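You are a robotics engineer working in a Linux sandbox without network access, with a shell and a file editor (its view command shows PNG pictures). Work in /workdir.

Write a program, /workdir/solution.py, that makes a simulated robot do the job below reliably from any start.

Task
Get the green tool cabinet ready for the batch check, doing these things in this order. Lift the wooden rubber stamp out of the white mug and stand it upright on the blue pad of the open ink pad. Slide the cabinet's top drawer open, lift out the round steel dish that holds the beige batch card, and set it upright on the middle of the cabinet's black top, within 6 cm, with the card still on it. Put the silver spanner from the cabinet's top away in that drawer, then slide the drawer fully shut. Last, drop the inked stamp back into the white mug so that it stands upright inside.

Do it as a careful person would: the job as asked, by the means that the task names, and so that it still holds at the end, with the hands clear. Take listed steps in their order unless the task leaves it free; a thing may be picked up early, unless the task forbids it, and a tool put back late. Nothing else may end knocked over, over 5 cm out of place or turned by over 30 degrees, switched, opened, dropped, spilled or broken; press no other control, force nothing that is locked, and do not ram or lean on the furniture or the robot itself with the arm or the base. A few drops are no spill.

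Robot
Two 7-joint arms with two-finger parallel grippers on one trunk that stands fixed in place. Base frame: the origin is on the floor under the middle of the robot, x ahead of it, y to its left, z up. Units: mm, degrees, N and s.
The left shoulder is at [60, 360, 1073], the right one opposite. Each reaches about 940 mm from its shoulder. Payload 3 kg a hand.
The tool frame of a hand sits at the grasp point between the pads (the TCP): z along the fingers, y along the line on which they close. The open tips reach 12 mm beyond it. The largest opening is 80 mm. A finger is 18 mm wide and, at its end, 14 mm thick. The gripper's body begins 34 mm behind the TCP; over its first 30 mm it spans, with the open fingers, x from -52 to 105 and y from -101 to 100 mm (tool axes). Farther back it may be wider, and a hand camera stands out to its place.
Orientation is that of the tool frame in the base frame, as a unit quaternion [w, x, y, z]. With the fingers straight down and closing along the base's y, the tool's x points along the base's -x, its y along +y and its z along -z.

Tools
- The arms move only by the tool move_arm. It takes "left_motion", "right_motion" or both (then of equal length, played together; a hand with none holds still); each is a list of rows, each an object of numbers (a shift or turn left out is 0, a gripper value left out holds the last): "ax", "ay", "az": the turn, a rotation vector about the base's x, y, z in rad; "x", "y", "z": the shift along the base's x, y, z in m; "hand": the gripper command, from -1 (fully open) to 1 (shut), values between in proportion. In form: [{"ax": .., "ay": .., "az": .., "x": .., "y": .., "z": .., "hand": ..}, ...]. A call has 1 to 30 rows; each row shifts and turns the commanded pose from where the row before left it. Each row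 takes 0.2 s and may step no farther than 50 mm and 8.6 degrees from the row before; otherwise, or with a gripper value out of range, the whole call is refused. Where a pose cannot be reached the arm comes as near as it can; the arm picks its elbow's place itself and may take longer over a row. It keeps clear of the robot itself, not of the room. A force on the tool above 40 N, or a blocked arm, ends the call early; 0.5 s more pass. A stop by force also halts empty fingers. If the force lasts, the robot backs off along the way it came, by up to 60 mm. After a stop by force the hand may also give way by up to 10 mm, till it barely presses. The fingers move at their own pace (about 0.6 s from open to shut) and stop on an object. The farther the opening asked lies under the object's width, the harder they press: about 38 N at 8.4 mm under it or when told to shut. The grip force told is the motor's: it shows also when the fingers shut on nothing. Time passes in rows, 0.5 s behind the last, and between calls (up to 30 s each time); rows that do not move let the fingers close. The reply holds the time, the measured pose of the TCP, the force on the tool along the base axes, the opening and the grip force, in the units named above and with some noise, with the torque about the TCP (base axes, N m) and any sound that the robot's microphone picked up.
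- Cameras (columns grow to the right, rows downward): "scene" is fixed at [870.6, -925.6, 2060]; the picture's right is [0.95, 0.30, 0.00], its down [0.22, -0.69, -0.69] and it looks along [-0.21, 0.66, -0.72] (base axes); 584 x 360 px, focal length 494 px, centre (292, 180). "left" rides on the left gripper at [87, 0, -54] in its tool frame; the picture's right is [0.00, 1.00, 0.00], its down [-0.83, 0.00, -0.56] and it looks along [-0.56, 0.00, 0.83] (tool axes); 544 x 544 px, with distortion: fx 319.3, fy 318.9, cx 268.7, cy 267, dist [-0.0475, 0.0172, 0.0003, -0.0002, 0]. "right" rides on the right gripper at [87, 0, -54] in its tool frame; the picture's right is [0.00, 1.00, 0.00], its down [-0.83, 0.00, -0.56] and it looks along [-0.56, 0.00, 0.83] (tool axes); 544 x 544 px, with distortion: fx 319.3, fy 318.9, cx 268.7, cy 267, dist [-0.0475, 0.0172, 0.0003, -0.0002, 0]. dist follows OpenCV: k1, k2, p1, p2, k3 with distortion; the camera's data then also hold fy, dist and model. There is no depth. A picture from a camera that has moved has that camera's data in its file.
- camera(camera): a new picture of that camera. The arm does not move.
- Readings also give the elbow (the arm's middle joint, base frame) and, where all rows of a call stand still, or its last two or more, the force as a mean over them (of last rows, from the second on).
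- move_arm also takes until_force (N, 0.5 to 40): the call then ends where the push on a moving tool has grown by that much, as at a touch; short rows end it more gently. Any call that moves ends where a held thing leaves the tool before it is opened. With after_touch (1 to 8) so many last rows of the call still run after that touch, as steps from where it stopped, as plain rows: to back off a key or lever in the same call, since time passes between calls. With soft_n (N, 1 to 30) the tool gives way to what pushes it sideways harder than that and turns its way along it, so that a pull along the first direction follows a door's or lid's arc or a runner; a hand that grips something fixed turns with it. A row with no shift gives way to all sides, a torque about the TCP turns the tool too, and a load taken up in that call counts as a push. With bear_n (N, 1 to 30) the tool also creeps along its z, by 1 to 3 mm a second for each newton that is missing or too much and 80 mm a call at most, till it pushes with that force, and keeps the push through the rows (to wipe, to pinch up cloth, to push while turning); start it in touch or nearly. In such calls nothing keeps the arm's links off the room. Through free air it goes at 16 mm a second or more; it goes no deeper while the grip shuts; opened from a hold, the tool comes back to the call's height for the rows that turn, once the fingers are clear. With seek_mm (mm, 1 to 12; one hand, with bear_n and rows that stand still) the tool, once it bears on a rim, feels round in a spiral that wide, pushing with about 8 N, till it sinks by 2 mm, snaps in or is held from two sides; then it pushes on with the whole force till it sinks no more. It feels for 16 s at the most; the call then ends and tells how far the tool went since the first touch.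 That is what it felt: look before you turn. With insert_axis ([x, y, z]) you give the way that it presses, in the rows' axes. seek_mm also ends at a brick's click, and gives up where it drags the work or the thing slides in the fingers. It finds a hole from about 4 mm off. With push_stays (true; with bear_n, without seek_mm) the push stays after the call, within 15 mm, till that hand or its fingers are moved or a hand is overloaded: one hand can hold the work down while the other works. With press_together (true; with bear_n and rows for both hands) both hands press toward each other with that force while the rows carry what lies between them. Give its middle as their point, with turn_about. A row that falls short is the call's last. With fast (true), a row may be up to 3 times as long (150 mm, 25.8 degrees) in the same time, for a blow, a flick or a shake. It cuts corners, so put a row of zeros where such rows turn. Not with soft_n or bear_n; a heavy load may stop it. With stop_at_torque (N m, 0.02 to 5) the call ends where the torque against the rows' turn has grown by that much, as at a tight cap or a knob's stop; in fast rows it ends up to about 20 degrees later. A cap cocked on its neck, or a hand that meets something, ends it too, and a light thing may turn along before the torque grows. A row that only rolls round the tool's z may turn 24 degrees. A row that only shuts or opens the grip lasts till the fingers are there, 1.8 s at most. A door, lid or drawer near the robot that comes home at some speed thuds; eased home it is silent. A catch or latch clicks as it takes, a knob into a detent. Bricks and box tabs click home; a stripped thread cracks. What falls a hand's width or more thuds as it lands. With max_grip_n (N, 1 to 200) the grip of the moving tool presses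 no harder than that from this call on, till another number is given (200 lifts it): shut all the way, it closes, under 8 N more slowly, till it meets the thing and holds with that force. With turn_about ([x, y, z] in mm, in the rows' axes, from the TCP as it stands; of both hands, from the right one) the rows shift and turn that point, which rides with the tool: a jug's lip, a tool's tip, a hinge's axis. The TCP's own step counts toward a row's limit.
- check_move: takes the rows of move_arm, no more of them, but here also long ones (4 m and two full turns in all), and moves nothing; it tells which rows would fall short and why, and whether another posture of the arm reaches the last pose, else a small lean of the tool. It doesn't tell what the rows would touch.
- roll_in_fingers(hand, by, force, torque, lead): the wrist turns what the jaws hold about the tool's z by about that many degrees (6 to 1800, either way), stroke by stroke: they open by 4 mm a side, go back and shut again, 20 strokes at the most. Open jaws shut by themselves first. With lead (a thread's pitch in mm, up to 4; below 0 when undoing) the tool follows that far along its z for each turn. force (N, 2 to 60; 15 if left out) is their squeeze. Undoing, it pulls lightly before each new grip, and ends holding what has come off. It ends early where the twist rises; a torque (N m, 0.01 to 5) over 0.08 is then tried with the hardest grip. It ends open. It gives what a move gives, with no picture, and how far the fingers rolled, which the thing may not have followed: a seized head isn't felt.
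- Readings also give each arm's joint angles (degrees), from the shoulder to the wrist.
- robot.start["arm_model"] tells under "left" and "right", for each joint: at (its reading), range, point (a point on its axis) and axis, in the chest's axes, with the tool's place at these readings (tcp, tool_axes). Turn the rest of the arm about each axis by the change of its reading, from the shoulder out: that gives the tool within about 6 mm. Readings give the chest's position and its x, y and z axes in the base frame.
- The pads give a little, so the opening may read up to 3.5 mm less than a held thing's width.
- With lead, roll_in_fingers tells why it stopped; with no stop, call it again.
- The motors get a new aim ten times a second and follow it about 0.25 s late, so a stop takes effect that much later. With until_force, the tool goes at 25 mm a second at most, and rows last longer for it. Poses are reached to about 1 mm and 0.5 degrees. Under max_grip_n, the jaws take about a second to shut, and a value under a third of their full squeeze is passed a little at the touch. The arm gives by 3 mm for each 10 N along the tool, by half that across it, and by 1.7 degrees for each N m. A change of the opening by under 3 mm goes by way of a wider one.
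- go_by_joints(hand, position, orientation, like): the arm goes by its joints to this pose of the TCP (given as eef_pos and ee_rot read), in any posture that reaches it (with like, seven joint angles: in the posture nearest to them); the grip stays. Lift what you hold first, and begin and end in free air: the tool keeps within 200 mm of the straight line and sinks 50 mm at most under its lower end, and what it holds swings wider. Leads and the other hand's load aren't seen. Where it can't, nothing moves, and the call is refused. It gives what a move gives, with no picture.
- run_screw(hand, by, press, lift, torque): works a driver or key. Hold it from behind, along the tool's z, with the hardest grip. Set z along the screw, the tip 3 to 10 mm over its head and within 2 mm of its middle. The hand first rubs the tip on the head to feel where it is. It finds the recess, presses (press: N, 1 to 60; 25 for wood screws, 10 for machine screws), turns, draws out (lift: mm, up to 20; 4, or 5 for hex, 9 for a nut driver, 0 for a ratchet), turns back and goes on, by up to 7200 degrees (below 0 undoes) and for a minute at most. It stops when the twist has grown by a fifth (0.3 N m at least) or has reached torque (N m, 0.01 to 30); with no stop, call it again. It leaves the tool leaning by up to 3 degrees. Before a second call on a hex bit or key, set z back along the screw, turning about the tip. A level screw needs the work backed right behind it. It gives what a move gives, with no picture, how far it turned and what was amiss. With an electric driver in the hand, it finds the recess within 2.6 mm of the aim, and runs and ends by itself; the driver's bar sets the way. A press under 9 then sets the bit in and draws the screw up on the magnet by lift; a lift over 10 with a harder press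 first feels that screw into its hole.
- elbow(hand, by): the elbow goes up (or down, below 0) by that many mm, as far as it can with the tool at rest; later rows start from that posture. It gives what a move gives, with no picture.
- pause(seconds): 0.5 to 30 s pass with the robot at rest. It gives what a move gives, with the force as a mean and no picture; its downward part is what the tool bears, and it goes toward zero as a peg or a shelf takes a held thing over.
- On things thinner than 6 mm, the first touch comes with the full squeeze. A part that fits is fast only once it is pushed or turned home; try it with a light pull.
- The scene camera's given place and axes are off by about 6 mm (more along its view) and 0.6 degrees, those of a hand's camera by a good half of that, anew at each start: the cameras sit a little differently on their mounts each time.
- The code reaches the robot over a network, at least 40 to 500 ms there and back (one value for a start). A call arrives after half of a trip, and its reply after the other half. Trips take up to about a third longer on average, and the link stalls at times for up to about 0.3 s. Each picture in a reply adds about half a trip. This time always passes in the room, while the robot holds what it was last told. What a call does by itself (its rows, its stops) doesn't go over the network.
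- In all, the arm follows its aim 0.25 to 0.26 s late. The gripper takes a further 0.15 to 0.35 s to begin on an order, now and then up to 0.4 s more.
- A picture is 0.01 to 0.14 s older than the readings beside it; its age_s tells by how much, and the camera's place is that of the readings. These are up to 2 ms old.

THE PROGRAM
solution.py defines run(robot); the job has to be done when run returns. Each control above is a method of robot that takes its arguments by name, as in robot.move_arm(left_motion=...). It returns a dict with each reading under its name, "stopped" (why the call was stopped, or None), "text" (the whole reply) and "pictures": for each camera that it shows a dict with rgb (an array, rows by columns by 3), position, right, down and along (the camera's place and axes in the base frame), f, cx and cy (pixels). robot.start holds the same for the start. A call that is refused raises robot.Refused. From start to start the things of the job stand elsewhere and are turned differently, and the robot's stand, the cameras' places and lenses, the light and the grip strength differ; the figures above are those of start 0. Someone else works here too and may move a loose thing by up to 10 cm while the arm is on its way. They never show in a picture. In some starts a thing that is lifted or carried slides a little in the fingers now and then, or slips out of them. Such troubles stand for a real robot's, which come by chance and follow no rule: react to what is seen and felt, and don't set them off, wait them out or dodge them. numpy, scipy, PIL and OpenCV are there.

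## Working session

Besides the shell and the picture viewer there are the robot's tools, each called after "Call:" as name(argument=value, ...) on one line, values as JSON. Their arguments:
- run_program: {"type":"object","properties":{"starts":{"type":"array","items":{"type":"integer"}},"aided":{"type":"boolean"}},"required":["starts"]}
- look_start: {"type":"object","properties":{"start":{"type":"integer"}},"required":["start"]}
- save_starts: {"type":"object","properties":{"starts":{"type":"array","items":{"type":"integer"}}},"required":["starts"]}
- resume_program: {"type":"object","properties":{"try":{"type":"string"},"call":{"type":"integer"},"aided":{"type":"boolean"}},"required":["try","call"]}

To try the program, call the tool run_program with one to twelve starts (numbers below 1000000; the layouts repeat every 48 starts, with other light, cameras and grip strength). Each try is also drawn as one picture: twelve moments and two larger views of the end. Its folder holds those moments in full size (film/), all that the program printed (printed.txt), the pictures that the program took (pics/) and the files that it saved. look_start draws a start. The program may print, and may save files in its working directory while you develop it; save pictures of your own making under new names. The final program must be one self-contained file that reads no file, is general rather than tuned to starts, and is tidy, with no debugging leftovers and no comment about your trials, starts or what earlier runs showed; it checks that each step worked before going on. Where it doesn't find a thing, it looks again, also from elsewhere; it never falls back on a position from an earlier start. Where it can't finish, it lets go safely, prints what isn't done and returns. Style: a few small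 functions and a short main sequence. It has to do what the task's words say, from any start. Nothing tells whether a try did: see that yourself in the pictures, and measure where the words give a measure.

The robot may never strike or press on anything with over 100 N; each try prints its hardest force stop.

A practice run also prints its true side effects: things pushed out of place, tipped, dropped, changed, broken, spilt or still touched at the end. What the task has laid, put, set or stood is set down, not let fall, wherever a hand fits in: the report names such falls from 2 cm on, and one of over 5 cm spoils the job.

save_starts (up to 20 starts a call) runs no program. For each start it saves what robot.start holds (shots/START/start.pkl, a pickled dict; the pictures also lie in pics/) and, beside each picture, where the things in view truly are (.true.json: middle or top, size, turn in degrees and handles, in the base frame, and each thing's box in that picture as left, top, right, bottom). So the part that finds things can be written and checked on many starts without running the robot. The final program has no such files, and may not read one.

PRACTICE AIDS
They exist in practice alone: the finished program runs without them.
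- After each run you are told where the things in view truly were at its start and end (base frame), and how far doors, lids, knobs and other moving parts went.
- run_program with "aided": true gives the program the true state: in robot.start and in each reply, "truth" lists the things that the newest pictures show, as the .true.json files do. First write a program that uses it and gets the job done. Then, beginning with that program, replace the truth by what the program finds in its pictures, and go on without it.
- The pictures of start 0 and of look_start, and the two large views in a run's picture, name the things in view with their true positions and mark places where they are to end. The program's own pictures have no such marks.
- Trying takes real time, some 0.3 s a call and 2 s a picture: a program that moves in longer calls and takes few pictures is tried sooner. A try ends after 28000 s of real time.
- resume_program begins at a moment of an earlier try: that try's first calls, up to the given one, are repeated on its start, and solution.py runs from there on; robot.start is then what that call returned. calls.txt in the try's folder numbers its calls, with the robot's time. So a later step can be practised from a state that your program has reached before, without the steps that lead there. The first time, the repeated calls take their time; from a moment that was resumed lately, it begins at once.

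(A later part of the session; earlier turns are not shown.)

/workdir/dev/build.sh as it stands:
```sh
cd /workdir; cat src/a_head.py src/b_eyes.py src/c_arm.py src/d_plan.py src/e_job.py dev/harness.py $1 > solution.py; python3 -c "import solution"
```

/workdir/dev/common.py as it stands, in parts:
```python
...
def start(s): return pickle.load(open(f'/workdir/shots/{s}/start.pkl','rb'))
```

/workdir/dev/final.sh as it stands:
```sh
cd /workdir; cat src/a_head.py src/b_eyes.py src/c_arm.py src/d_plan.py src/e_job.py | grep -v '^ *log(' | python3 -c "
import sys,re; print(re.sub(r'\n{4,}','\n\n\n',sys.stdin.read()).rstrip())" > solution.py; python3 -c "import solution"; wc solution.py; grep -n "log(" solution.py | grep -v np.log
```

```bash
cd /workdir; cat src/a_head.py; cat src/c_arm.py; cat dev/mkresume.py
```

```text
"""Get the tool cabinet ready for the batch check.

Lengths are in mm, angles in degrees.  Poses are 4 x 4 matrices in the cabinet's frame: the origin
is on the floor under the middle of the top, x points to the wall, y to the left and z up.  A
thing's own origin is the middle of its foot.
"""
from collections import namedtuple
from itertools import islice, product

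import cv2
import numpy as np
from scipy.optimize import minimize
from scipy.spatial.transform import Rotation

# The cabinet
TOP, RIM, RAIL, FLOOR = 960, 972, 931, 852      # heights: mat, its rim, the top's underside, drawer floor
MAT = np.array([220, 330])                      # half sizes of the black mat
FACE, WALL = -230, 238                          # x of the cabinet's front and of the wall behind it
LIP, PULL, PULL_TOP = -262, 916, 928            # the pull: x of its lip when shut, its middle and top height
INSIDE_FRONT, INSIDE_SIDE = -210, 300
AJAR, TRAVEL = 170, 365                         # how far the drawer is drawn by its pull, and in all

# The things
KNOB, MUG_FLOOR, MUG_HEIGHT, PAD_HEIGHT, CARD_HEIGHT = 62, 4, 80, 14, 14


class Failed(Exception):
    """A step that can't be finished."""


# ------------------------------------------------------------------------------------- geometry

def at(x=0, y=0, z=0, yaw=0):
    pose = turn("z", yaw)
    pose[:3, 3] = x, y, z
    return pose


def turn(axis, angle):
    pose = np.eye(4)
    pose[:3, :3] = Rotation.from_euler(axis, angle, degrees=True).as_matrix()
    return pose


def hand_down(azimuth=0, lean=0, roll=0):
    """Fingers down, leaning toward the azimuth; at roll 0 the camera is on the low, near side."""
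    return turn("z", azimuth) @ turn("y", 180 - lean) @ turn("z", roll)


def shifted(poses, by):
    poses = np.array(poses)
    poses[..., :3, 3] += by
    return poses


def slid(poses, stroke):
    """The poses after a level stroke: a shift along x and y, and a turn on the spot."""
    poses = shifted(poses, stroke * [1, 1, 0])
    poses[..., :3, :3] = turn("z", stroke[2])[:3, :3] @ poses[..., :3, :3]
    return poses


def raised(pose, height):
    return shifted(pose, [0, 0, height - pose[2, 3]])


def placed(poses, points):
    """Points given in the frame of each pose, in the outer frame."""
    return np.asarray(points, float) @ np.swapaxes(poses[..., :3, :3], -1, -2) + poses[..., None, :3, 3]


def yaw_of(pose):
    return np.degrees(np.arctan2(pose[1, 0], pose[0, 0]))


def gap(a, b):
    return np.linalg.norm(a[:3, 3] - b[:3, 3])


def change(a, b):
    """How far apart two poses of a small thing are, its turn included."""
    return gap(a, b) + 25 * np.linalg.norm(a[:3, :3] - b[:3, :3])


def unit(v):
    return v / np.linalg.norm(v, axis=-1, keepdims=True)


def grid(*axes):
    return np.array(list(product(*axes)), float)


def ring(radius, z=0, count=16):
    a = np.arange(count) * 2 * np.pi / count
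    return np.c_[radius * np.cos(a), radius * np.sin(a), np.full(count, z)]


def box(x0, x1, y0, y1, z0, z1):
    return (x0 + x1) / 2, (y0 + y1) / 2, (z0 + z1) / 2, (x1 - x0) / 2, (y1 - y0) / 2, (z1 - z0) / 2, 0


def cylinder(centre, radius, z0, z1):
    return centre[0], centre[1], (z0 + z1) / 2, 0, 0, (z1 - z0) / 2, radius


def clearance(points, solids):
    """Distance of each set of points (..., n, 3) from the nearest solid; below 0 inside one."""
    x, y, z = np.ascontiguousarray(np.moveaxis(points, -1, 0), np.float32)
    least = np.full(points.shape[:-2], np.inf)
    for cx, cy, cz, hx, hy, hz, radius in np.array(solids, np.float32):
        dx, dy, dz = abs(x - cx) - hx, abs(y - cy) - hy, abs(z - cz) - hz
        side = np.sqrt(dx.clip(0) ** 2 + dy.clip(0) ** 2) + np.maximum(dx, dy).clip(None, 0) - radius
        distance = np.sqrt(side.clip(0) ** 2 + dz.clip(0) ** 2) + np.maximum(side, dz).clip(None, 0)
        least = np.minimum(least, distance.min(-1))
    return least


# ----------------------------------------------------------------------------------------- arms

HAND = np.vstack([
    grid([-19, 19], np.linspace(-100, 100, 9), [-34]), grid([-26, 26], np.linspace(-100, 100, 5), [-65, -95]),
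    grid([-52], [-15, 15], [-45, -83]), grid([72, 109], [-15, 15], [-49, -83]), [[45, 0, -76]],
    ring(45, -105, 8), ring(60, -135, 8), ring(48, -170, 8)])
CROWN = ring(44, -280, 8)                       # the far end of the wrist
STRETCH = 719                                   # shoulder to wrist with the elbow straight
HIGH = 1220                                     # above this height the hands travel freely


def fingers(opening):
    """Points on the outside of the two fingers, for each opening."""
    profile = (0, 11), (7, 11), (14.5, 11), (0, 2), (14.5, 2), (0, -6), (14.5, -6), (20, -16), (0, -26), (26, -26)
    shut = np.array([[x, side * (y + 0.01), z] for x, side, (y, z) in product((-9, 0, 9), (-1, 1), profile)])
    return shut + np.multiply.outer(opening, np.sign(shut) * [0, 0.5, 0])


class Arm:
    """One arm, moved by poses in the cabinet's frame."""

    def __init__(self, robot, name, cabinet):
        self.robot, self.name, self.side = robot, name, 1 if name == "left" else -1
        self.reply, self.parked = robot.start, False
        self.cabinet, self.aim = np.eye(4), tool_pose(robot.start, name)
        self.refer_to(cabinet)

    def refer_to(self, cabinet):
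        self.cabinet, self.aim = cabinet, np.linalg.inv(cabinet) @ self.cabinet @ self.aim
        self.shoulder = placed(np.linalg.inv(cabinet), [[60, 360 * self.side, 1073]])[0]

    def read(self, what):
        return self.reply[f"{self.name}_{what}"]

    def pose(self):
        return np.linalg.inv(self.cabinet) @ tool_pose(self.reply, self.name)

    def wrist(self, poses):
        """For tool poses: the wrist's place, the reach to spare, and the angle of the last joint."""
        x, z = poses[..., :3, 0], poses[..., :3, 2]
        out = poses[..., :3, 3] - 207 * z - self.shoulder
        across = unit(out - (out * z).sum(-1, keepdims=True) * z)
        out = out - 88 * across
        roll = np.degrees(np.arctan2(-(x * np.cross(z, across)).sum(-1), -(x * across).sum(-1)))
        return self.shoulder + out, STRETCH - np.linalg.norm(out, axis=-1), (225 - self.side * roll) % 360 - 225

    def slack(self, poses):
        """How far (mm or degrees) the poses are from the limits of the arm."""
        _, spare, roll = self.wrist(poses)
        return np.minimum.reduce([spare, STRETCH - spare - 300, 110 - roll, roll + 200])

    def body(self, poses):
        """Points on the outside of the hand, the wrist and the forearm."""
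        wrist = self.wrist(poses)[0]
        back = unit(self.shoulder - wrist)
        aside = unit(np.cross(back, [0, 0, 1]))
        under = [wrist + a * back + b * aside - [0, 0, 58] for a in (0, 70, 140) for b in (-80, -27, 27, 80)]
        return np.concatenate([placed(poses, HAND), placed(poses, CROWN), np.stack(under, -2)], -2)

    def within_reach(self, pose):
        """The pose, drawn toward the shoulder as far as the reach asks."""
        while self.wrist(pose)[1] < 4:
            pose = shifted(pose, 2 * unit((self.shoulder - pose[:3, 3]) * [1, 1, 0]))
        return pose

    def rows(self, poses, steps, swing=8):
        rows, last = [], self.aim
        for pose, step in zip(poses, np.broadcast_to(steps, len(poses))):
            shift = pose[:3, 3] - last[:3, 3]
            spin = Rotation.from_matrix(pose[:3, :3] @ last[:3, :3].T).as_rotvec()
            count = int(max(np.linalg.norm(shift) / step, np.degrees(np.linalg.norm(spin)) / swing)) + 1
            values = np.r_[self.cabinet[:3, :3] @ shift / 1000, self.cabinet[:3, :3] @ spin] / count
            rows += [dict(zip(("x", "y", "z", "ax", "ay", "az"), values.tolist()))] * count
            last = pose
        return rows

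    def can_move(self, *poses):
        rows = self.rows(poses, 1000, swing=170)
        return "fall short" not in self.robot.check_move(**{self.name + "_motion": rows})["text"]

    def move(self, *poses, step=45, **options):
        """Go through the poses in straight lines; False if the arm stopped or fell short."""
        rows, self.parked = self.rows(poses, step), False
        for first in range(0, len(rows), 30):
            self.reply = self.robot.move_arm(**{self.name + "_motion": rows[first:first + 30]}, **options)
            if self.reply["stopped"] or "out of reach" in self.reply["text"]:
                self.aim = self.pose()
                return False
        self.aim = poses[-1]
        return True

    def ease_to(self, pose, force, *via):
        """Go the last bit slowly, making up for the arm's own error; returns the way left at a touch."""
        way, self.aim = [self.aim, *via], self.pose()
        way.append(shifted(pose, (way[-1] - pose)[:3, 3] * 20 / max(gap(way[-1], pose), 20)))
        self.move(*way, pose, step=[6] * len(way) + [3], until_force=force)
        return gap(self.pose(), pose)

    def grip(self, opening):
        """Set the fingers; returns the width of what they hold."""
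        for _ in range(3):
            self.reply = self.robot.move_arm(**{self.name + "_motion": [{"hand": float(1 - opening / 40)}]})
            if not self.reply["stopped"]:
                break
            self.aim = self.pose()
            self.move(shifted(self.aim, [0, 0, 1]))
        return self.holds()

    def straddle(self, pose, opening):
        """Ease the open fingers round a thing; if their backs brush against something, narrow them and go on.
        Returns the way left."""
        left = self.ease_to(pose, 4)
        if 2.5 < left < 12:
            self.grip(opening - 5)
            left = self.ease_to(pose, 4)
        return left

    def holds(self):
        return self.read("opening") if self.read("finger_force") > 8 else 0

    def in_the_open(self, pose):
        """The pose, kept well off the wall and within reach."""
        return self.off_the_wall(shifted(pose, [min(WALL - 160 - pose[0, 3], 0), 0, 0]))

    def off_the_wall(self, pose):
        """The pose, moved as far as it takes to keep the wrist off the wall and within reach."""
        return self.within_reach(shifted(pose, [min(WALL - 30 - self.body(pose)[:, 0].max(), 0), 0, 0]))

    def rise(self):
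        if self.aim[2, 3] < HIGH - 1:
            self.move(self.in_the_open(raised(self.aim, HIGH)))

    def fly(self, pose):
        """Take the empty hand to a high pose, and the arm to its plain elbow-up posture."""
        self.rise()
        pose = self.in_the_open(pose)
        ends = np.array([self.aim[:3, 3], pose[:3, 3]]) - self.shoulder
        swing = unit(unit(ends).sum(0)) * np.linalg.norm(ends, axis=1).max() + self.shoulder
        if swing[0] > WALL - 130 and gap(self.aim, pose) > 200:     # in one swing it would come near the wall
            self.fly(shifted(pose, (ends[0] - ends[1]) / 2))
        wrist, _, roll = self.wrist(pose)
        out = self.cabinet[:3, :3] @ (wrist - self.shoulder)
        goal = self.cabinet @ pose
        try:
            self.reply = self.robot.go_by_joints(
                hand=self.name, position=goal[:3, 3].tolist(),
                orientation=np.roll(Rotation.from_matrix(goal[:3, :3]).as_quat(), 1).tolist(),
                like=[float(-self.side * np.degrees(np.arctan2(out[1], out[0]))), 20, 0, 80, 0, 80, float(roll)])
        except self.robot.Refused:
            return self.can_move(pose) and self.move(pose)
        self.aim, self.parked = self.pose() if self.reply["stopped"] else pose, False
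        return not self.reply["stopped"]

    def lookout(self, target, azimuth):
        """A high pose from which the camera, facing about that way, has a point in the middle of its clear view."""
        spot = self.in_the_open(at(*target[:2], 1370, azimuth) @ at(-230) @ hand_down())[:3, 3]
        x, y, z = target - spot
        lean = np.clip(np.degrees(np.arctan2(np.hypot(x, y) + 87, 54 - z)) - 26, 0, 40)
        return at(*spot) @ hand_down(np.degrees(np.arctan2(y, x)), lean)

    def glide(self, goal, via):
        """Take the hand by way of a point to a pose, turning it the way round that the wrist allows."""
        start, spin = self.aim, Rotation.from_matrix((goal @ np.linalg.inv(self.aim))[:3, :3])
        twist = (np.degrees(2 * np.arctan2(*spin.as_quat()[2:])) + 180) % 360 - 180
        swing = (Rotation.from_euler("z", -twist, degrees=True) * spin).as_rotvec()
        paths = []
        for angle in (twist, twist - 360 * np.sign(twist)):
            times = np.linspace(0, 1, 3 + 2 * int(max(abs(angle), 60 * np.linalg.norm(swing)) / 48))
            path = np.array([at(yaw=angle * t) for t in times])
            path[:, :3, :3] = path[:, :3, :3] @ Rotation.from_rotvec(times[:, None] * swing).as_matrix() @ start[:3, :3]
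            path[:, :3, 3] = np.transpose([np.interp(times, (0, 0.5, 1), xs) for xs in zip(start[:3, 3], via, goal[:3, 3])])
            paths.append(path)
        path = min(paths, key=lambda poses: abs(np.diff(self.wrist(poses)[2])).sum())
        keep = self.in_the_open if abs(twist) + 60 * np.linalg.norm(swing) > 30 else self.within_reach
        return self.move(*map(keep, path[1:-1]), goal, step=30)

    def park(self):
        if not self.parked:
            azimuth = 25 * self.side - yaw_of(self.cabinet)
            self.parked = self.fly(at(*self.shoulder[:2], 1350, azimuth) @ at(480) @ hand_down())


def tool_pose(reply, hand):
    """A hand's measured pose in the base frame."""
    pose = at(*reply[hand + "_eef_pos"])
    pose[:3, :3] = Rotation.from_quat(np.roll(reply[hand + "_ee_rot"], -1)).as_matrix()
    return pose

# mkresume.py run shot 'python body'  -> dev/resume.py (state of that shot inlined)
import sys,pickle,glob,numpy as np
run,n,body=sys.argv[1],int(sys.argv[2]),sys.argv[3]
mounts={}
for f in sorted(glob.glob(f'runs/{run}/shot*.pkl'))[1:]:
    r=pickle.load(open(f,'rb')); mounts[list(r['pictures'])[0]]=r['state']['mount'].tolist()
for h in ('left','right'): mounts.setdefault(h,np.eye(4).tolist())
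st=pickle.load(open(f'runs/{run}/shot{n:03d}.pkl','rb'))['state']
open('dev/resume.py','w').write(f'''

def _run(robot):
    job=Job.__new__(Job); NOW['job']=job; job.robot=robot; job.room=room=Room(); e=job.eyes=Eyes.__new__(Eyes); e.robot=robot; e.room=room
    e.mounts={{k:np.array(v) for k,v in {mounts}.items()}}; e.cabinet=np.array({st['cabinet'].tolist()})
    room.drawer={float(st['drawer'])}; room.things={{k:np.array(v) for k,v in { {k:v.tolist() for k,v in st['things'].items()} }.items()}}
    job.arms=[Arm(robot,n,e.cabinet) for n in ('left','right')]
    try: {body}
    except Failed as why: print('FAILED',why)
    job.stand_clear()
''')
```

```bash
cd /workdir; sh dev/build.sh
```

```text
(no output)
```

Call:
run_program(starts=[625], aided=true)

```text
start 625: the program ran to its end; ended at 405 s after 173 calls; force stops 0; side effects: none; picture: runs/081_start625/film.png
truly, at the start (base frame, mm): rubber stamp middle [790.0, -300.0, 1003.0], turned 0.0 degrees; ink pad top [916.0, 38.0, 974.0], turned -76.0 degrees; top tool cabinet drawer middle [719.0, -100.0, 872.0], slid to 0.0 (shut 0.0, open 375.0); tool cabinet top top [818.0, -100.0, 960.0], turned -90.0 degrees; spanner middle [723.0, 41.0, 964.0], turned -11.0 degrees; enamel mug middle [805.0, -300.0, 1000.0], turned 0.0 degrees
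truly, at the end (base frame, mm): rubber stamp middle [788.0, -303.0, 1003.0], turned 0.0 degrees; top tool cabinet drawer middle [719.0, -100.0, 872.0], slid to -0.0 (shut 0.0, open 375.0); steel parts dish middle [813.0, -98.0, 977.0], turned 76.0 degrees; tool cabinet top top [818.0, -100.0, 960.0], turned -90.0 degrees; enamel mug middle [805.0, -300.0, 1000.0], turned 0.0 degrees
truly, parts that move: top tool cabinet drawer slides from 0 (shut) to 375 (open) mm: 0 at the start, 0 to 367.4 on the way, -0 at the end; second tool cabinet drawer slides from 0 (shut) to 375 (open) mm: 0 at the start, 0 to 0 on the way, 0 at the end; third tool cabinet drawer slides from 0 (shut) to 375 (open) mm: 0 at the start, 0 to 0 on the way, 0 at the end; fourth tool cabinet drawer slides from 0 (shut) to 375 (open) mm: 0 at the start, 0 to 0 on the way, 0 at the end
```

```bash
cd /workdir; cat dev/trail.py; cat > solution.py <<'E'
def run(robot):
    for k, v in robot.start.items():
        if k.startswith("right_") or k in ("stopped", "clock"): print(k, v)
    r = robot.camera(camera="right")
    for t in r.get("truth", []):
        if t["name"] in ("rubber stamp", "enamel mug"): print(t)
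E
```

```text
# ---- dev: follow the stamp while it is put into the mug
_sd=Job.set_down
def _s(self,arm,name,way,grip):
    if name!='stamp' or not self.room.in_mug(way[0]@np.linalg.inv(grip)): return _sd(self,arm,name,way,grip)
    calls=self.robot; C=np.linalg.inv(self.eyes.cabinet)
    def peek(tag):
        T={**truth_poses(calls._r.camera(camera='scene')['truth']),**truth_poses(calls._r.camera(camera=arm.name)['truth'])}
        if 'mug' in T and 'stamp' in T:
            m=C@T['mug'][0]; s=C@T['stamp'][0]; want=arm.pose()@np.linalg.inv(grip)
            log('plan TRAIL',tag,'mug',m[:3,3],'foot',(s-m)[:3,3],'knob',(s@[0,0,62,1]-m[:,3])[:3],'tilt',T['stamp'][1],'yaw %d'%yaw_of(s),'| thought',(want-m)[:3,3],show(want),'lean %d'%np.degrees(np.arccos(-arm.aim[2,2].clip(-1,1))),'y',arm.aim[:3,1])
        else: log('plan TRAIL',tag,list(T))
    g,e=arm.grip,arm.ease_to
    def gg(o): r=g(o); peek('open'); return r
    def ee(*a): peek('above'); r=e(*a); peek('down'); return r
    arm.grip,arm.ease_to=gg,ee
    try: return _sd(self,arm,name,way,grip)
    finally: del arm.grip,arm.ease_to; peek('away')
Job.set_down=_s
```

Call:
resume_program(try="080_start625", call=24, aided=true)

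```text
start 625: the program ran to its end; ended at 54 s after 1 calls; force stops 0; side effects: mug is still touched; picture: runs/082_start625/film.png
truly, at the start (base frame, mm): rubber stamp middle [790.0, -300.0, 1003.0], turned 0.0 degrees; ink pad top [916.0, 38.0, 974.0], turned -76.0 degrees; top tool cabinet drawer middle [719.0, -100.0, 872.0], slid to 0.0 (shut 0.0, open 375.0); tool cabinet top top [818.0, -100.0, 960.0], turned -90.0 degrees; spanner middle [723.0, 41.0, 964.0], turned -11.0 degrees; enamel mug middle [805.0, -300.0, 1000.0], turned 0.0 degrees
truly, at the end (base frame, mm): rubber stamp middle [791.0, -293.0, 1003.0], turned -7.0 degrees; ink pad top [916.0, 38.0, 974.0], turned -76.0 degrees; top tool cabinet drawer middle [719.0, -100.0, 872.0], slid to 0.0 (shut 0.0, open 375.0); tool cabinet top top [818.0, -100.0, 960.0], turned -90.0 degrees; spanner middle [723.0, 41.0, 964.0], turned -11.0 degrees; enamel mug middle [806.0, -297.0, 1000.0], turned 0.0 degrees; second tool cabinet drawer middle [719.0, -100.0, 779.0], slid to 0.0 (shut 0.0, open 375.0); ink pad middle [951.0, 47.0, 968.0], turned -76.0 degrees; third tool cabinet drawer middle [719.0, -100.0, 685.0], slid to 0.0 (shut 0.0, open 375.0)
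truly, parts that move: top tool cabinet drawer slides from 0 (shut) to 375 (open) mm: 0 at the start, 0 to 0 on the way, 0 at the end; second tool cabinet drawer slides from 0 (shut) to 375 (open) mm: 0 at the start, 0 to 0 on the way, 0 at the end; third tool cabinet drawer slides from 0 (shut) to 375 (open) mm: 0 at the start, 0 to 0 on the way, 0 at the end
stopped stopped in row 5 (right hand): the force on the tool changed by as much as was asked; the commanded pose now lies on the row's line, as far along as the tool got
clock 53.1
right_eef_pos [792.0, -292.1, 1050.8]
right_ee_rot [-0.003, -0.004, 1.0, -0.001]
right_wrist_force [-0.1, 0.2, 0.3]
right_wrist_torque [0.0, -0.01, 0.0]
right_opening 38.0
right_finger_force 0.1
right_joint angles [4.9, 36.9, 0.6, 67.8, -0.5, 75.6, 5.1]
right_elbow [315.9, -336.5, 1274.6]
{'name': 'rubber stamp', 'centre': [791.0, -293.0, 1003.0], 'size': [62.0, 32.0, 78.0], 'yaw': -7.0, 'tilt': 0, 'foot_top_z': [964.0, 1042.0], 'handles': [[791.0, -293.0, 1025.0]]}
{'name': 'enamel mug', 'centre': [806.0, -297.0, 1000.0], 'size': [118.0, 86.0, 80.0], 'yaw': 0.0, 'tilt': 0, 'foot_top_z': [960.0, 1040.0], 'handles': [[863.0, -297.0, 1011.0]]}
```

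Call:
resume_program(try="080_start625", call=13, aided=true)

```text
start 625: the program ran to its end; ended at 30 s after 1 calls; force stops 0; side effects: none; picture: runs/083_start625/film.png
truly, at the start (base frame, mm): rubber stamp middle [790.0, -300.0, 1003.0], turned 0.0 degrees; ink pad top [916.0, 38.0, 974.0], turned -76.0 degrees; top tool cabinet drawer middle [719.0, -100.0, 872.0], slid to 0.0 (shut 0.0, open 375.0); tool cabinet top top [818.0, -100.0, 960.0], turned -90.0 degrees; spanner middle [723.0, 41.0, 964.0], turned -11.0 degrees; enamel mug middle [805.0, -300.0, 1000.0], turned 0.0 degrees
truly, at the end (base frame, mm): rubber stamp middle [791.0, -294.0, 1003.0], turned -8.0 degrees; ink pad top [916.0, 38.0, 974.0], turned -76.0 degrees; top tool cabinet drawer middle [719.0, -100.0, 872.0], slid to 0.0 (shut 0.0, open 375.0); tool cabinet top top [818.0, -100.0, 960.0], turned -90.0 degrees; spanner middle [723.0, 41.0, 964.0], turned -11.0 degrees; enamel mug middle [806.0, -297.0, 1000.0], turned 0.0 degrees; ink pad middle [951.0, 47.0, 968.0], turned -76.0 degrees; second tool cabinet drawer middle [719.0, -100.0, 779.0], slid to 0.0 (shut 0.0, open 375.0)
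truly, parts that move: top tool cabinet drawer slides from 0 (shut) to 375 (open) mm: 0 at the start, 0 to 0 on the way, 0 at the end; second tool cabinet drawer slides from 0 (shut) to 375 (open) mm: 0 at the start, 0 to 0 on the way, 0 at the end; third tool cabinet drawer slides from 0 (shut) to 375 (open) mm: 0 at the start, 0 to 0 on the way, 0 at the end
stopped None
clock 29.5
right_eef_pos [790.5, -299.9, 1122.5]
right_ee_rot [0.001, 0.0, 1.0, -0.001]
right_wrist_force [0.4, 0.2, 0.2]
right_wrist_torque [-0.01, 0.02, -0.03]
right_opening 0.0
right_finger_force 15.7
right_joint angles [4.5, 36.9, 0.4, 57.4, -0.3, 85.6, 4.8]
right_elbow [315.3, -339.8, 1277.7]
{'name': 'rubber stamp', 'centre': [791.0, -294.0, 1003.0], 'size': [62.0, 32.0, 78.0], 'yaw': -8.0, 'tilt': 0, 'foot_top_z': [964.0, 1042.0], 'handles': [[791.0, -294.0, 1025.0]]}
{'name': 'enamel mug', 'centre': [806.0, -297.0, 1000.0], 'size': [118.0, 86.0, 80.0], 'yaw': 0.0, 'tilt': 0, 'foot_top_z': [960.0, 1040.0], 'handles': [[863.0, -297.0, 1011.0]]}
```

```bash
cd /workdir; cp dev/pure_v7.py solution.py; cat src/b_eyes.py
```

```text
# --------------------------------------------------------------------------------------- seeing
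# A shape is a table of points on a thing's edges: x, y, z, the outward normal, the colour on the
# inner side, and whether the point counts only while it lies on the silhouette.

DARK, BRIGHT, GREY, BLUE, WOOD, CARD = range(6)
FINGER_TIPS = 0.22                              # the slope of the ray under which the fingers hide a hand's view


def colour_maps(rgb, mat):
    """How much each pixel is of each colour, judged against the colour of the black mat."""
    def above(value, limit, blur):
        return ((value - limit) / blur + 0.5).clip(0, 1)

    r, g, b = np.moveaxis(np.log((rgb + 4) / (mat + 4)), -1, 0)
    light, green = np.exp((r + g + b) / 3), above(g - (r + b) / 2, 0.15, 0.14)
    wood = above(r - g, 0.18, 0.1) * above(r - b, 0.4, 0.24)
    card = above(r - b, 0.17, 0.14) * above(light, 2, 1) * (1 - wood) * (1 - green)
    plain = 1 - np.max([green, above(b - r, 0.2, 0.2), wood], 0)
    return np.float32([plain * above(-light, -1.9, 1), plain * (1 - card) * above(light, 2, 1.4),
                       plain * above(-abs(light - 1.8), -0.6, 0.4), above(b - r, 0.55, 0.5) * (1 - green),
                       wood * above(g - r, -0.72, 0.1), card])


def edge(points, normals, colour, smooth=0, apart=0):
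    points, normals = np.broadcast_arrays(np.array(points, float), unit(np.array(normals, float)))
    return np.c_[points, normals, np.tile([colour, smooth, apart], (len(points), 1))]


def rectangle(half_x, half_y, z, colour, step):
    xs, ys = (np.linspace(-half, half, 4 * round(half / step) + 1)[1::2] for half in (half_x, half_y))
    return np.vstack([edge(grid(xs, [s * half_y], [z]), [0, s, 0], colour) for s in (-1, 1)]
                     + [edge(grid([s * half_x], ys, [z]), [s, 0, 0], colour) for s in (-1, 1)])


def circle(radius, z, colour, count, outward=1, x=0):
    return edge(ring(radius, z, count) + [x, 0, 0], ring(outward, 0, count), colour)


def turned(profile, colour, count):
    """A surface turned on a lathe, through points (radius, height) from the bottom up."""
    slopes = np.gradient(np.array(profile, float), axis=0)
    return np.vstack([edge(ring(radius, z, count), ring(up, -out, count), colour, 1)
                      for (radius, z), (out, up) in zip(profile, slopes)])


def block(half, z, colour):
    """The twelve rounded edges of a block."""
    edges = []
    for axis, a, b, angle in product(range(3), (-1, 1), (-1, 1), np.radians([15, 45, 75])):
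        normal, (long, wide, high) = np.array([0, a * np.cos(angle), b * np.sin(angle)]), np.roll(half, -axis)
        points = grid(np.linspace(-long, long, round(long / 3) + 1)[1:-1], [a * (wide - 2)], [b * (high - 2)])
        edges.append(edge(np.roll(points + 2 * normal, axis, 1) + [0, 0, z], np.roll(normal, axis), colour, 1))
    return np.vstack(edges)


MOUTH = circle(40.8, 79, BRIGHT, 54)


def mug_shape():
    handle = []
    for angle in np.radians(range(-60, 61, 15)):
        out = np.array([np.cos(angle), 0, np.sin(angle)])
        normals = ring(1, count=12)[:, :2] @ [out, [0, 1, 0]]
        handle.append(edge([45, 0, 48] + out * [28, 0, 24] + normals * [3, 6.5, 3], normals, BRIGHT, 1))
    wall = turned([(35, 0), (39, 1), (41.5, 4), (42.5, 10), (42.5, 25), (42.5, 40), (42.5, 55)], BRIGHT, 36)
    return np.vstack([MOUTH, wall, *handle])


def spanner_shape():
    shaft = [edge([[x, s * (7.6 + x / 70), 3.5] for x in range(-54, 55, 9)], [0, s, 0], BRIGHT) for s in (-1, 1)]
    return np.vstack([*shaft, circle(15.5, 3, BRIGHT, 12, x=73)[[2, 3, 4, 8, 9, 10]], edge([[68, 0, 3]], [1, 0, 0], BRIGHT),
                      circle(11.5, 7, BRIGHT, 10, x=-76)[2:9], circle(6.5, 8, BRIGHT, 4, -1, x=-76)])


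def edgewise_shape():
    """The spanner standing on its edge."""
    normals = ring(1, count=24)[1::2, [2, 0, 1]]
    section = 2 * normals + [0, 0, 4.5] * np.sign(normals)
    return np.vstack([edge(section + [x, 0, 13], normals, BRIGHT, 1) for x in range(-81, 82, 9)])


def dish_shape():
    card = rectangle(63.7, 38.3, CARD_HEIGHT, CARD, 6)
    return np.vstack([card[np.hypot(card[:, 0], card[:, 1]) > 54], circle(55.3, 35, DARK, 36, -1)])


BASE = np.array([30, 14.6, 8.1])                # half sizes of the stamp's block
STAMP_HANDLE = [(7.3, 17), (7, 26), (6.4, 35), (10, 45), (14.2, 54), (15.7, 61), (14.2, 67), (10.5, 71.5), (6, 74), (1, 75)]
STAMP_PARTS = [np.vstack([grid(*[(-half, half) for half in BASE - 3 + extra]) for extra in 3 * np.eye(3)]) + [0, 0, 9.5],
               *[np.vstack([ring(*point) for point in part]) for part in (STAMP_HANDLE[:3], STAMP_HANDLE[2:])]]


def stamp_shape():
    return np.vstack([block(BASE, 9.5, WOOD), turned(STAMP_HANDLE[1:], WOOD, 18)])


def pad_shape():
    return np.vstack([rectangle(50.5, 31.5, 0, BLUE, 8), *[edge(grid(range(-36, 37, 18), [0], [-4]), [0, -1, 0], GREY, apart=y) for y in (58, 82)]])


def rim_shape(eye):
    """Where the mat ends, seen from a point: the near parts of the rim hide a strip of it."""
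    shape = rectangle(*MAT, TOP, DARK, 25)
    shape[((eye - shape[:, :3]) * shape[:, 3:6]).sum(1) > 0, 2] = RIM - 3
    return shape


# For each thing: its shape; a colour that shows within some mm of its axis at some height; the step
# between the turns tried; the least match; and the ways it can rest.
Looks = namedtuple("Looks", "shape colour spread height step least rests")
LOOKS = {"dish": Looks(dish_shape(), CARD, 42, CARD_HEIGHT, 10, 0.3, [at()]),
         "mug": Looks(mug_shape(), BRIGHT, 24, 45, 20, 0.35, [at()]),
         "pad": Looks(pad_shape(), BLUE, 30, 0, 10, 0.35, [at(z=PAD_HEIGHT)]),
         "spanner": Looks(spanner_shape(), BRIGHT, 0, 4, 6, 0.48, [at()]),
         "stamp": Looks(stamp_shape(), WOOD, 0, KNOB, 15, 0.5,
                        [at(), at(z=16) @ turn("x", 89), at(z=35.4) @ turn("y", 108)])}
EDGEWISE = LOOKS["spanner"]._replace(shape=edgewise_shape(), height=13)
FINGER_EDGES = np.vstack([edge([*grid([7.7], [s * 49.8], range(-1, 12, 2)), *grid(range(-7, 6, 2), [s * 49], [-4.5])],
                               [0, s, 0], DARK) for s in (-1, 1)])


def climb(score, pose, steps, pivot=0):
    """The best pose near a given one, and its score.  The steps say what may change: shifts along x and y,
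    a turn about z, a shift along z, turns about x and y; the turns are about a point on the pose's z axis."""
    centre = (pose @ [0, 0, pivot, 1])[:3]

    def changed(by):
        by, spin = np.r_[by, np.zeros(6 - len(by))], np.eye(4)
        spin[:3, :3] = Rotation.from_rotvec(np.radians(by[[4, 5, 2]])).as_matrix()
        return shifted(spin @ shifted(pose, -centre), centre + by[[0, 1, 3]])

    simplex = np.vstack([np.zeros(len(steps)), np.diag(steps)])
    found = minimize(lambda by: -score(changed(by)[None])[0], simplex[0], method="Nelder-Mead",
                     options=dict(initial_simplex=simplex, xatol=0.1, fatol=1e-3, maxfev=80 * len(steps)))
    return changed(found.x), -found.fun


def camera_pose(picture):
    return np.vstack([np.column_stack([picture[key] for key in ("right", "down", "along", "position")]), [0, 0, 0, 1]])


class View:
    """A picture freed of distortion and sorted into colours, and the pose of its camera."""

    def __init__(self, picture, pose):
        self.pose = pose
        self.lens = np.array([[picture["f"], 0, picture["cx"]], [0, picture.get("fy", picture["f"]), picture["cy"]], [0, 0, 1]])
        self.rgb = cv2.GaussianBlur(np.float32(cv2.undistort(picture["rgb"], self.lens, picture.get("dist"))), (0, 0), 0.6)
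        rows, columns = np.indices(self.rgb.shape[:2])
        self.rays = np.float32(np.dstack([columns, rows, np.ones_like(rows)]) @ np.linalg.inv(self.lens).T)
        self.clear = self.rays[..., 1] < (FINGER_TIPS if "dist" in picture else 1)

    def balance(self, where=True):
        """Take the darker of the colourless pixels in some part of the picture for the mat's black."""
        logs = np.log(self.rgb + 4)
        grey = (np.ptp(logs, axis=2) < 0.35) & (logs[..., 1] - logs[..., 0] < 0.1)
        grey &= where if (grey & where).sum() > 3000 else True
        grey &= logs.mean(2) < np.percentile(logs.mean(2)[grey], 10) + 0.5
        self.maps = colour_maps(self.rgb, np.median(self.rgb[grey], 0))

    def ground(self, height):
        """For each pixel, x and y of what it shows if that lies at this height."""
        rays = np.moveaxis(self.rays @ self.pose[:3, :3].T, -1, 0)
        return self.pose[:2, 3, None, None] + rays[:2] * (height - self.pose[2, 3]) / rays[2].clip(None, -1e-3)

    def share(self, points):
        """The share of the points that lie in the clear part of the picture."""
        x, y, depth = placed(np.linalg.inv(self.pose), points).T
        return np.mean((abs(x) < 0.84 * depth) & (y > -0.84 * depth) & (y < FINGER_TIPS * depth))

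    def cover(self, pose, *parts):
        """The pixels that some convex parts of a thing take up."""
        canvas = np.zeros(self.clear.shape, np.uint8)
        for points in parts:
            seen = placed(np.linalg.inv(self.pose) @ pose, points) @ self.lens.T
            cv2.fillConvexPoly(canvas, cv2.convexHull(np.int32(8 * seen[:, :2] / seen[:, 2:].clip(20))), 1, shift=3)
        return canvas.view(bool)

    def stamp_matcher(self, near, visible):
        """A function that tells for poses of the stamp how well its silhouette fills the wood in the picture;
        covering white, which may be its label, costs less than covering anything else."""
        wood = self.maps[WOOD] * visible
        label = cv2.morphologyEx(self.maps[[WOOD, BRIGHT, CARD]].max(0), cv2.MORPH_CLOSE, np.ones((5, 5))) * visible - wood
        total = wood[self.cover(near, grid((-60, 60), (-60, 60), (-25, 100)))].sum() + 30
        gain = 2 * wood - visible + 0.7 * label
        return lambda poses: np.array([gain[self.cover(pose, *STAMP_PARTS)].sum() / total for pose in poses])

    def matcher(self, shape, width, near, visible):
        """A function that tells for many poses how well the shape's edges lie on those in the picture."""
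        pixel = max(np.linalg.norm(near - self.pose[:3, 3]), 60) / self.lens[0, 0]
        width, height = max(width, 1.1 * pixel), len(self.clear)
        colours, layer = np.unique(shape[:, 6].astype(int), return_inverse=True)
        sheet = np.float32(np.vstack([np.where(visible, cv2.GaussianBlur(self.maps[colour], (0, 0), width / pixel), np.nan)
                                      for colour in colours]))
        points, normals, smooth = np.float32(shape[:, :3]), np.float32(shape[:, 3:6]), np.float32(shape[:, 7])
        probes = np.float32(np.c_[np.vstack([points + s * (width + shape[:, 8:]) * normals for s in (-1, 1)]), np.ones(2 * len(shape))])

        def match(poses):
            seen = np.linalg.inv(self.pose) @ poses
            u, v, depth = np.moveaxis(np.float32(self.lens @ seen[:, :3]) @ probes.T, 1, 0)
            u, v = u / depth.clip(1), v / depth.clip(1)
            u[(v < 0) | (v > height - 1)] = -9
            values = cv2.remap(sheet, u, v + np.float32(np.tile(layer * height, 2)), cv2.INTER_LINEAR, borderValue=np.nan)
            contrast = np.nan_to_num(values[:, :len(shape)] - values[:, len(shape):])
            eye = np.float32(np.linalg.inv(seen)[:, :3, 3])
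            facing = (eye @ normals.T - (points * normals).sum(1)) / np.linalg.norm(eye - points.mean(0), axis=1)[:, None]
            weights = np.exp(-smooth * (facing / 0.22) ** 2)
            return (weights * contrast).sum(1) / weights.sum(1) / 0.68
        return lambda poses: np.concatenate([match(poses[first:first + 500]) for first in range(0, len(poses), 500)])

    def search(self, looks, rest, visible, region, hint):
        """The best pose, with its match, of a thing that rests in a given way somewhere in a region."""
        key = (rest @ [0, 0, looks.height, 1])[:3]
        x, y = self.ground(key[2])
        hits = visible & region(x, y) & (self.maps[looks.colour] > 0.5)
        if hits.sum() < 20:
            return None, 0
        around = grid(*[range(-looks.spread, looks.spread + 1, 6)] * 2) @ [1, 1j]
        spots = np.unique(np.unique(6 * np.round((x[hits] + 1j * y[hits]) / 6))[:, None] + around[abs(around) <= looks.spread])
        turns = np.array([at(yaw=yaw) @ shifted(rest, -key * [1, 1, 0]) for yaw in range(0, 360, looks.step)])
        spots = np.c_[spots.real, spots.imag, np.zeros(len(spots))]
        rough = self.matcher(looks.shape, 4, np.median(spots, 0) + [0, 0, key[2]], visible)
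        scores = np.array([rough(shifted(np.tile(pose, (len(spots), 1, 1)), spots)) for pose in turns])
        best = scores.max(1)
        peaks = np.argsort(-best * (best >= np.maximum(np.roll(best, 1), np.roll(best, -1))))[:3]
        seeds = [shifted(turns[i], spots[scores[i].argmax()]) for i in peaks]
        seeds += [hint] if hint is not None and np.allclose(hint[2], rest[2], atol=0.5) else []
        fine = self.matcher(looks.shape, 1.3, seeds[0][:3, 3], visible)
        fits = [climb(fine, climb(rough, seed, [3, 3, 5], looks.height)[0], [1.5, 1.5, 2], looks.height) for seed in seeds]
        if looks.colour == WOOD:
            fits = [(pose, self.stamp_matcher(pose, visible)([pose])[0]) for pose, _ in fits]
        return max(((pose, (score + likeness(pose, hint)) * region(*(pose @ [0, 0, looks.height, 1])[:2]))
                    for pose, score in fits), key=lambda fit: fit[1])

    def search_stamp(self, wood, support):
        """The best pose, with its match, of a stamp that rests anyhow, its lowest point at about some height."""
        x, y = (np.median(values[wood]) for values in self.ground(support + 25))
        seeds = np.array([at(x, y, support + 25, yaw) @ turn(axis, tilt) @ at(z=-30)
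                          for yaw, axis, tilt in product(range(0, 360, 30), "xy", (15, 50, 80, 105))])
        match = self.stamp_matcher(at(x, y, support - 10), self.clear)

        def score_of(poses):
            return match(poses) - ((placed(poses, np.vstack(STAMP_PARTS))[..., 2].min(1) - support) / 45) ** 2

        fits = [climb(score_of, seeds[i], [4, 4, 12, 4, 12, 12], 30) for i in np.argsort(-match(seeds))[:4]]
        return climb(score_of, max(fits, key=lambda fit: fit[1])[0], [2, 2, 5, 2, 5, 5], 30)


def likeness(pose, hint):
    """The credit that a fit gets for agreeing with where the thing was last."""
    return 0 if hint is None else 0.04 * (gap(pose, hint) < 15) + 0.02 * (gap(pose, hint) < 110) * (pose * hint)[:3, :3].sum()


def camera_mount(start, hand):
    """How a hand's camera really sits, told by where its picture shows the open fingers."""
    picture = start["pictures"][hand]
    view, tool = View(picture, np.eye(4)), np.linalg.inv(camera_pose(picture)) @ tool_pose(start, hand)
    view.maps = -np.log(view.rgb.mean(2) + 4)[None]
    match = view.matcher(FINGER_EDGES, 0.7, tool[:3, 3], True)
    shifts = np.array([at(*by) for by in grid(range(-9, 10), range(-9, 10), range(-14, 15, 2))])
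    shift = shifts[match(shifts @ tool).argmax()]
    return np.linalg.inv(climb(lambda poses: match(poses @ tool), shift, [0.5, 0.5, 0.3, 1])[0])


def fit_cabinet(views, pose, widths):
    for width in widths:
        matches = [view.matcher(rim_shape((np.linalg.inv(pose) @ view.pose)[:3, 3]), width, pose[:3, 3] + [0, 0, TOP], view.clear)
                   for view in views]
        pose, score = climb(lambda poses: sum(match(poses) for match in matches), pose, [width, width, width / 5])
    return pose, score


class Eyes:
    """Finds the cabinet, and with the hands' cameras the things on and in it."""

    def __init__(self, robot, room):
        self.robot, self.room = robot, room
        self.mounts = {"scene": np.eye(4), **{hand: camera_mount(robot.start, hand) for hand in ("left", "right")}}
        views = [self.base_view(camera, picture) for camera, picture in robot.start["pictures"].items()]
        poses = np.array([at(x, y, 0, yaw) for x, y, yaw in grid(range(450, 1101, 25), range(-700, 701, 25), range(-75, 76, 5))])
        scores = sum(view.matcher(rectangle(*MAT, TOP + 6, DARK, 60), 20, [800, 0, TOP], view.clear)(poses) for view in views)
        self.cabinet = fit_cabinet(views, poses[scores.argmax()], (20, 10))[0]

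    def base_view(self, camera, picture):
        view = View(picture, camera_pose(picture) @ self.mounts[camera])
        view.balance()
        return view

    def picture(self, hand):
        return self.robot.camera(camera=hand)["pictures"][hand]

    def align(self, hand):
        """Fit the cabinet closely to a hand's view of its top; False if that shows too little of it."""
        pose, score = fit_cabinet([self.base_view(hand, self.picture(hand))], self.cabinet, (15, 5, 2))
        if score > 0.5:
            self.cabinet = pose
        return score > 0.5

    def view(self, hand):
        picture = self.picture(hand)
        view = View(picture, np.linalg.inv(self.cabinet) @ camera_pose(picture) @ self.mounts[hand])
        view.balance(on_mat(*view.ground(TOP)) & view.clear)
        return view

    def places(self, view, name, things):
        """Where to search for a thing: how it may rest, what of the picture shows that, the region, a weight."""
        out, visible = self.room.drawer, view.clear.copy()
        if name != "stamp":
            visible &= cv2.dilate(view.maps[WOOD], np.ones((9, 9))) < 0.5
            for other in {"dish", "mug"} & set(things) - {name}:
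                visible &= ~view.cover(things[other], LOOKS[other].shape[:, :3])
        elif "mug" in things:
            mouth = view.cover(things["mug"], ring(41, MUG_HEIGHT))
            yield at(z=TOP + MUG_FLOOR), visible & mouth, over(things["mug"], 24, 24), 1.15
            visible &= ~mouth
        for rest in LOOKS[name].rests:
            if name == "stamp" and "pad" in things:
                yield shifted(rest, [0, 0, TOP + PAD_HEIGHT]), visible, over(things["pad"], 58, 40), 1
                yield shifted(rest, [0, 0, TOP]), visible, lambda x, y: on_mat(x, y) & ~over(things["pad"], 68, 50)(x, y), 1
            else:
                yield shifted(rest, [0, 0, TOP]), visible, on_mat, 1
        if out > 50 and name in ("dish", "spanner"):
            x, y = view.ground(PULL_TOP)
            opening = (x > INSIDE_FRONT - out) & (abs(y) < INSIDE_SIDE) & (np.maximum(x, view.ground(RIM)[0]) < FACE)
            yield at(z=FLOOR), visible & opening, lambda x, y: abs(y) < INSIDE_SIDE, 1

    def odd_rests(self, view):
        """Fits, with their weights, of a stamp that leans on something or is caught on the mug."""
        wood = (view.maps[WOOD] > 0.5) & view.clear & over(at(), *MAT + 25)(*view.ground(TOP + 25))
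        mug = self.room.things.get("mug", at(2000))
        if (wood & ~view.cover(mug, ring(44, MUG_HEIGHT))).sum() < 0.25 * wood.sum() + 100:
            return []
        fits = [view.search_stamp(wood, support) for support in (TOP, TOP + MUG_HEIGHT - 30, TOP + MUG_HEIGHT)]
        return [(pose, score, 0.95 - gap(pose, view.pose) / 5000) for pose, score in fits
                if pose is fits[0][0] or gap(pose, mug @ at(z=70)) < 65]

    def survey(self, view, *wanted, **held):
        """Note the poses of the wanted things, and of any other that has moved; returns the names of those seen."""
        things, seen = self.room.things, set()
        for name in (name for name in LOOKS if name not in held):
            guises = [(LOOKS[name], 1)] + [(EDGEWISE, 0.7)] * (name == "spanner" and name in wanted)
            fits = [(*view.search(looks, *place, things.get(name)), weight * trust)
                    for *place, weight in self.places(view, name, {**things, **held}) for looks, trust in guises]
            if name == "stamp" and name in wanted and max(score * weight for _, score, weight in fits) < 0.9:
                fits += self.odd_rests(view)
            pose, score, weight = max(fits, key=lambda fit: fit[1] * fit[2])
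            if name == "stamp" and score > 0 and np.isclose(pose[2, 3], TOP + MUG_FLOOR):
                pose = at(*pose[:3, 3])                 # only the round knob shows in the mug
            score *= score > 0 and weight * view.share(placed(pose, LOOKS[name].shape[:, :3])) ** 2
            log("   see", name, round(score, 2), pose, name in wanted)
            if score > LOOKS[name].least + 0.1 * (name not in wanted):
                seen.add(name)
                if name in wanted or name not in things or gap(pose, things[name]) > 12:
                    things[name] = pose
        return seen

    def stamp_in_hand(self, view, expected):
        """The pose of the held stamp, which may have turned or tilted in the fingers."""
        match, knob = view.stamp_matcher(expected, np.ones_like(view.clear)), expected @ [0, 0, KNOB, 1]

        def score_of(poses):
            moved, tilted = (poses @ [0, 0, KNOB, 1] - knob) / 60, poses[:, :, 2] - expected[:, 2]
            return match(poses) - (moved ** 2 + 0.6 * tilted ** 2).sum(1) + 0.015 * (poses[:, :, 0] @ expected[:, 0] - 1)

        seeds = [climb(score_of, expected @ at(yaw=yaw), [2, 2, 15, 2, 8, 8], KNOB) for yaw in (0, -45, 45, 90)]
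        pose, score = climb(score_of, max(seeds, key=lambda seed: seed[1])[0], [1, 1, 4, 1, 2, 2], KNOB)
        log('   held', round(score, 2), pose)
        return pose if score > 0.5 else expected

    def fit_mouth(self, view, stamp):
        """If the stamp is held over the mug, tell the mug's place more closely by its rim."""
        mug = self.room.things["mug"]
        if gap(stamp, mug @ at(z=MUG_HEIGHT)) < 55:
            visible = view.clear & (cv2.dilate(view.maps[WOOD], np.ones((9, 9))) < 0.5) & ~view.cover(stamp, *STAMP_PARTS)
            pose, score = climb(view.matcher(MOUTH, 1.3, stamp[:3, 3], visible), mug, [1.5, 1.5])
            if score > 0.35 and gap(pose, mug) < 6:
                self.room.things["mug"] = pose


def over(pose, half_x, half_y):
    """A test for whether points lie over a rectangle."""
    (a, b, _, x0), (c, d, _, y0) = pose[:2]
    return lambda x, y: (abs(a * (x - x0) + c * (y - y0)) < half_x) & (abs(b * (x - x0) + d * (y - y0)) < half_y)


on_mat = over(at(), *MAT)
```

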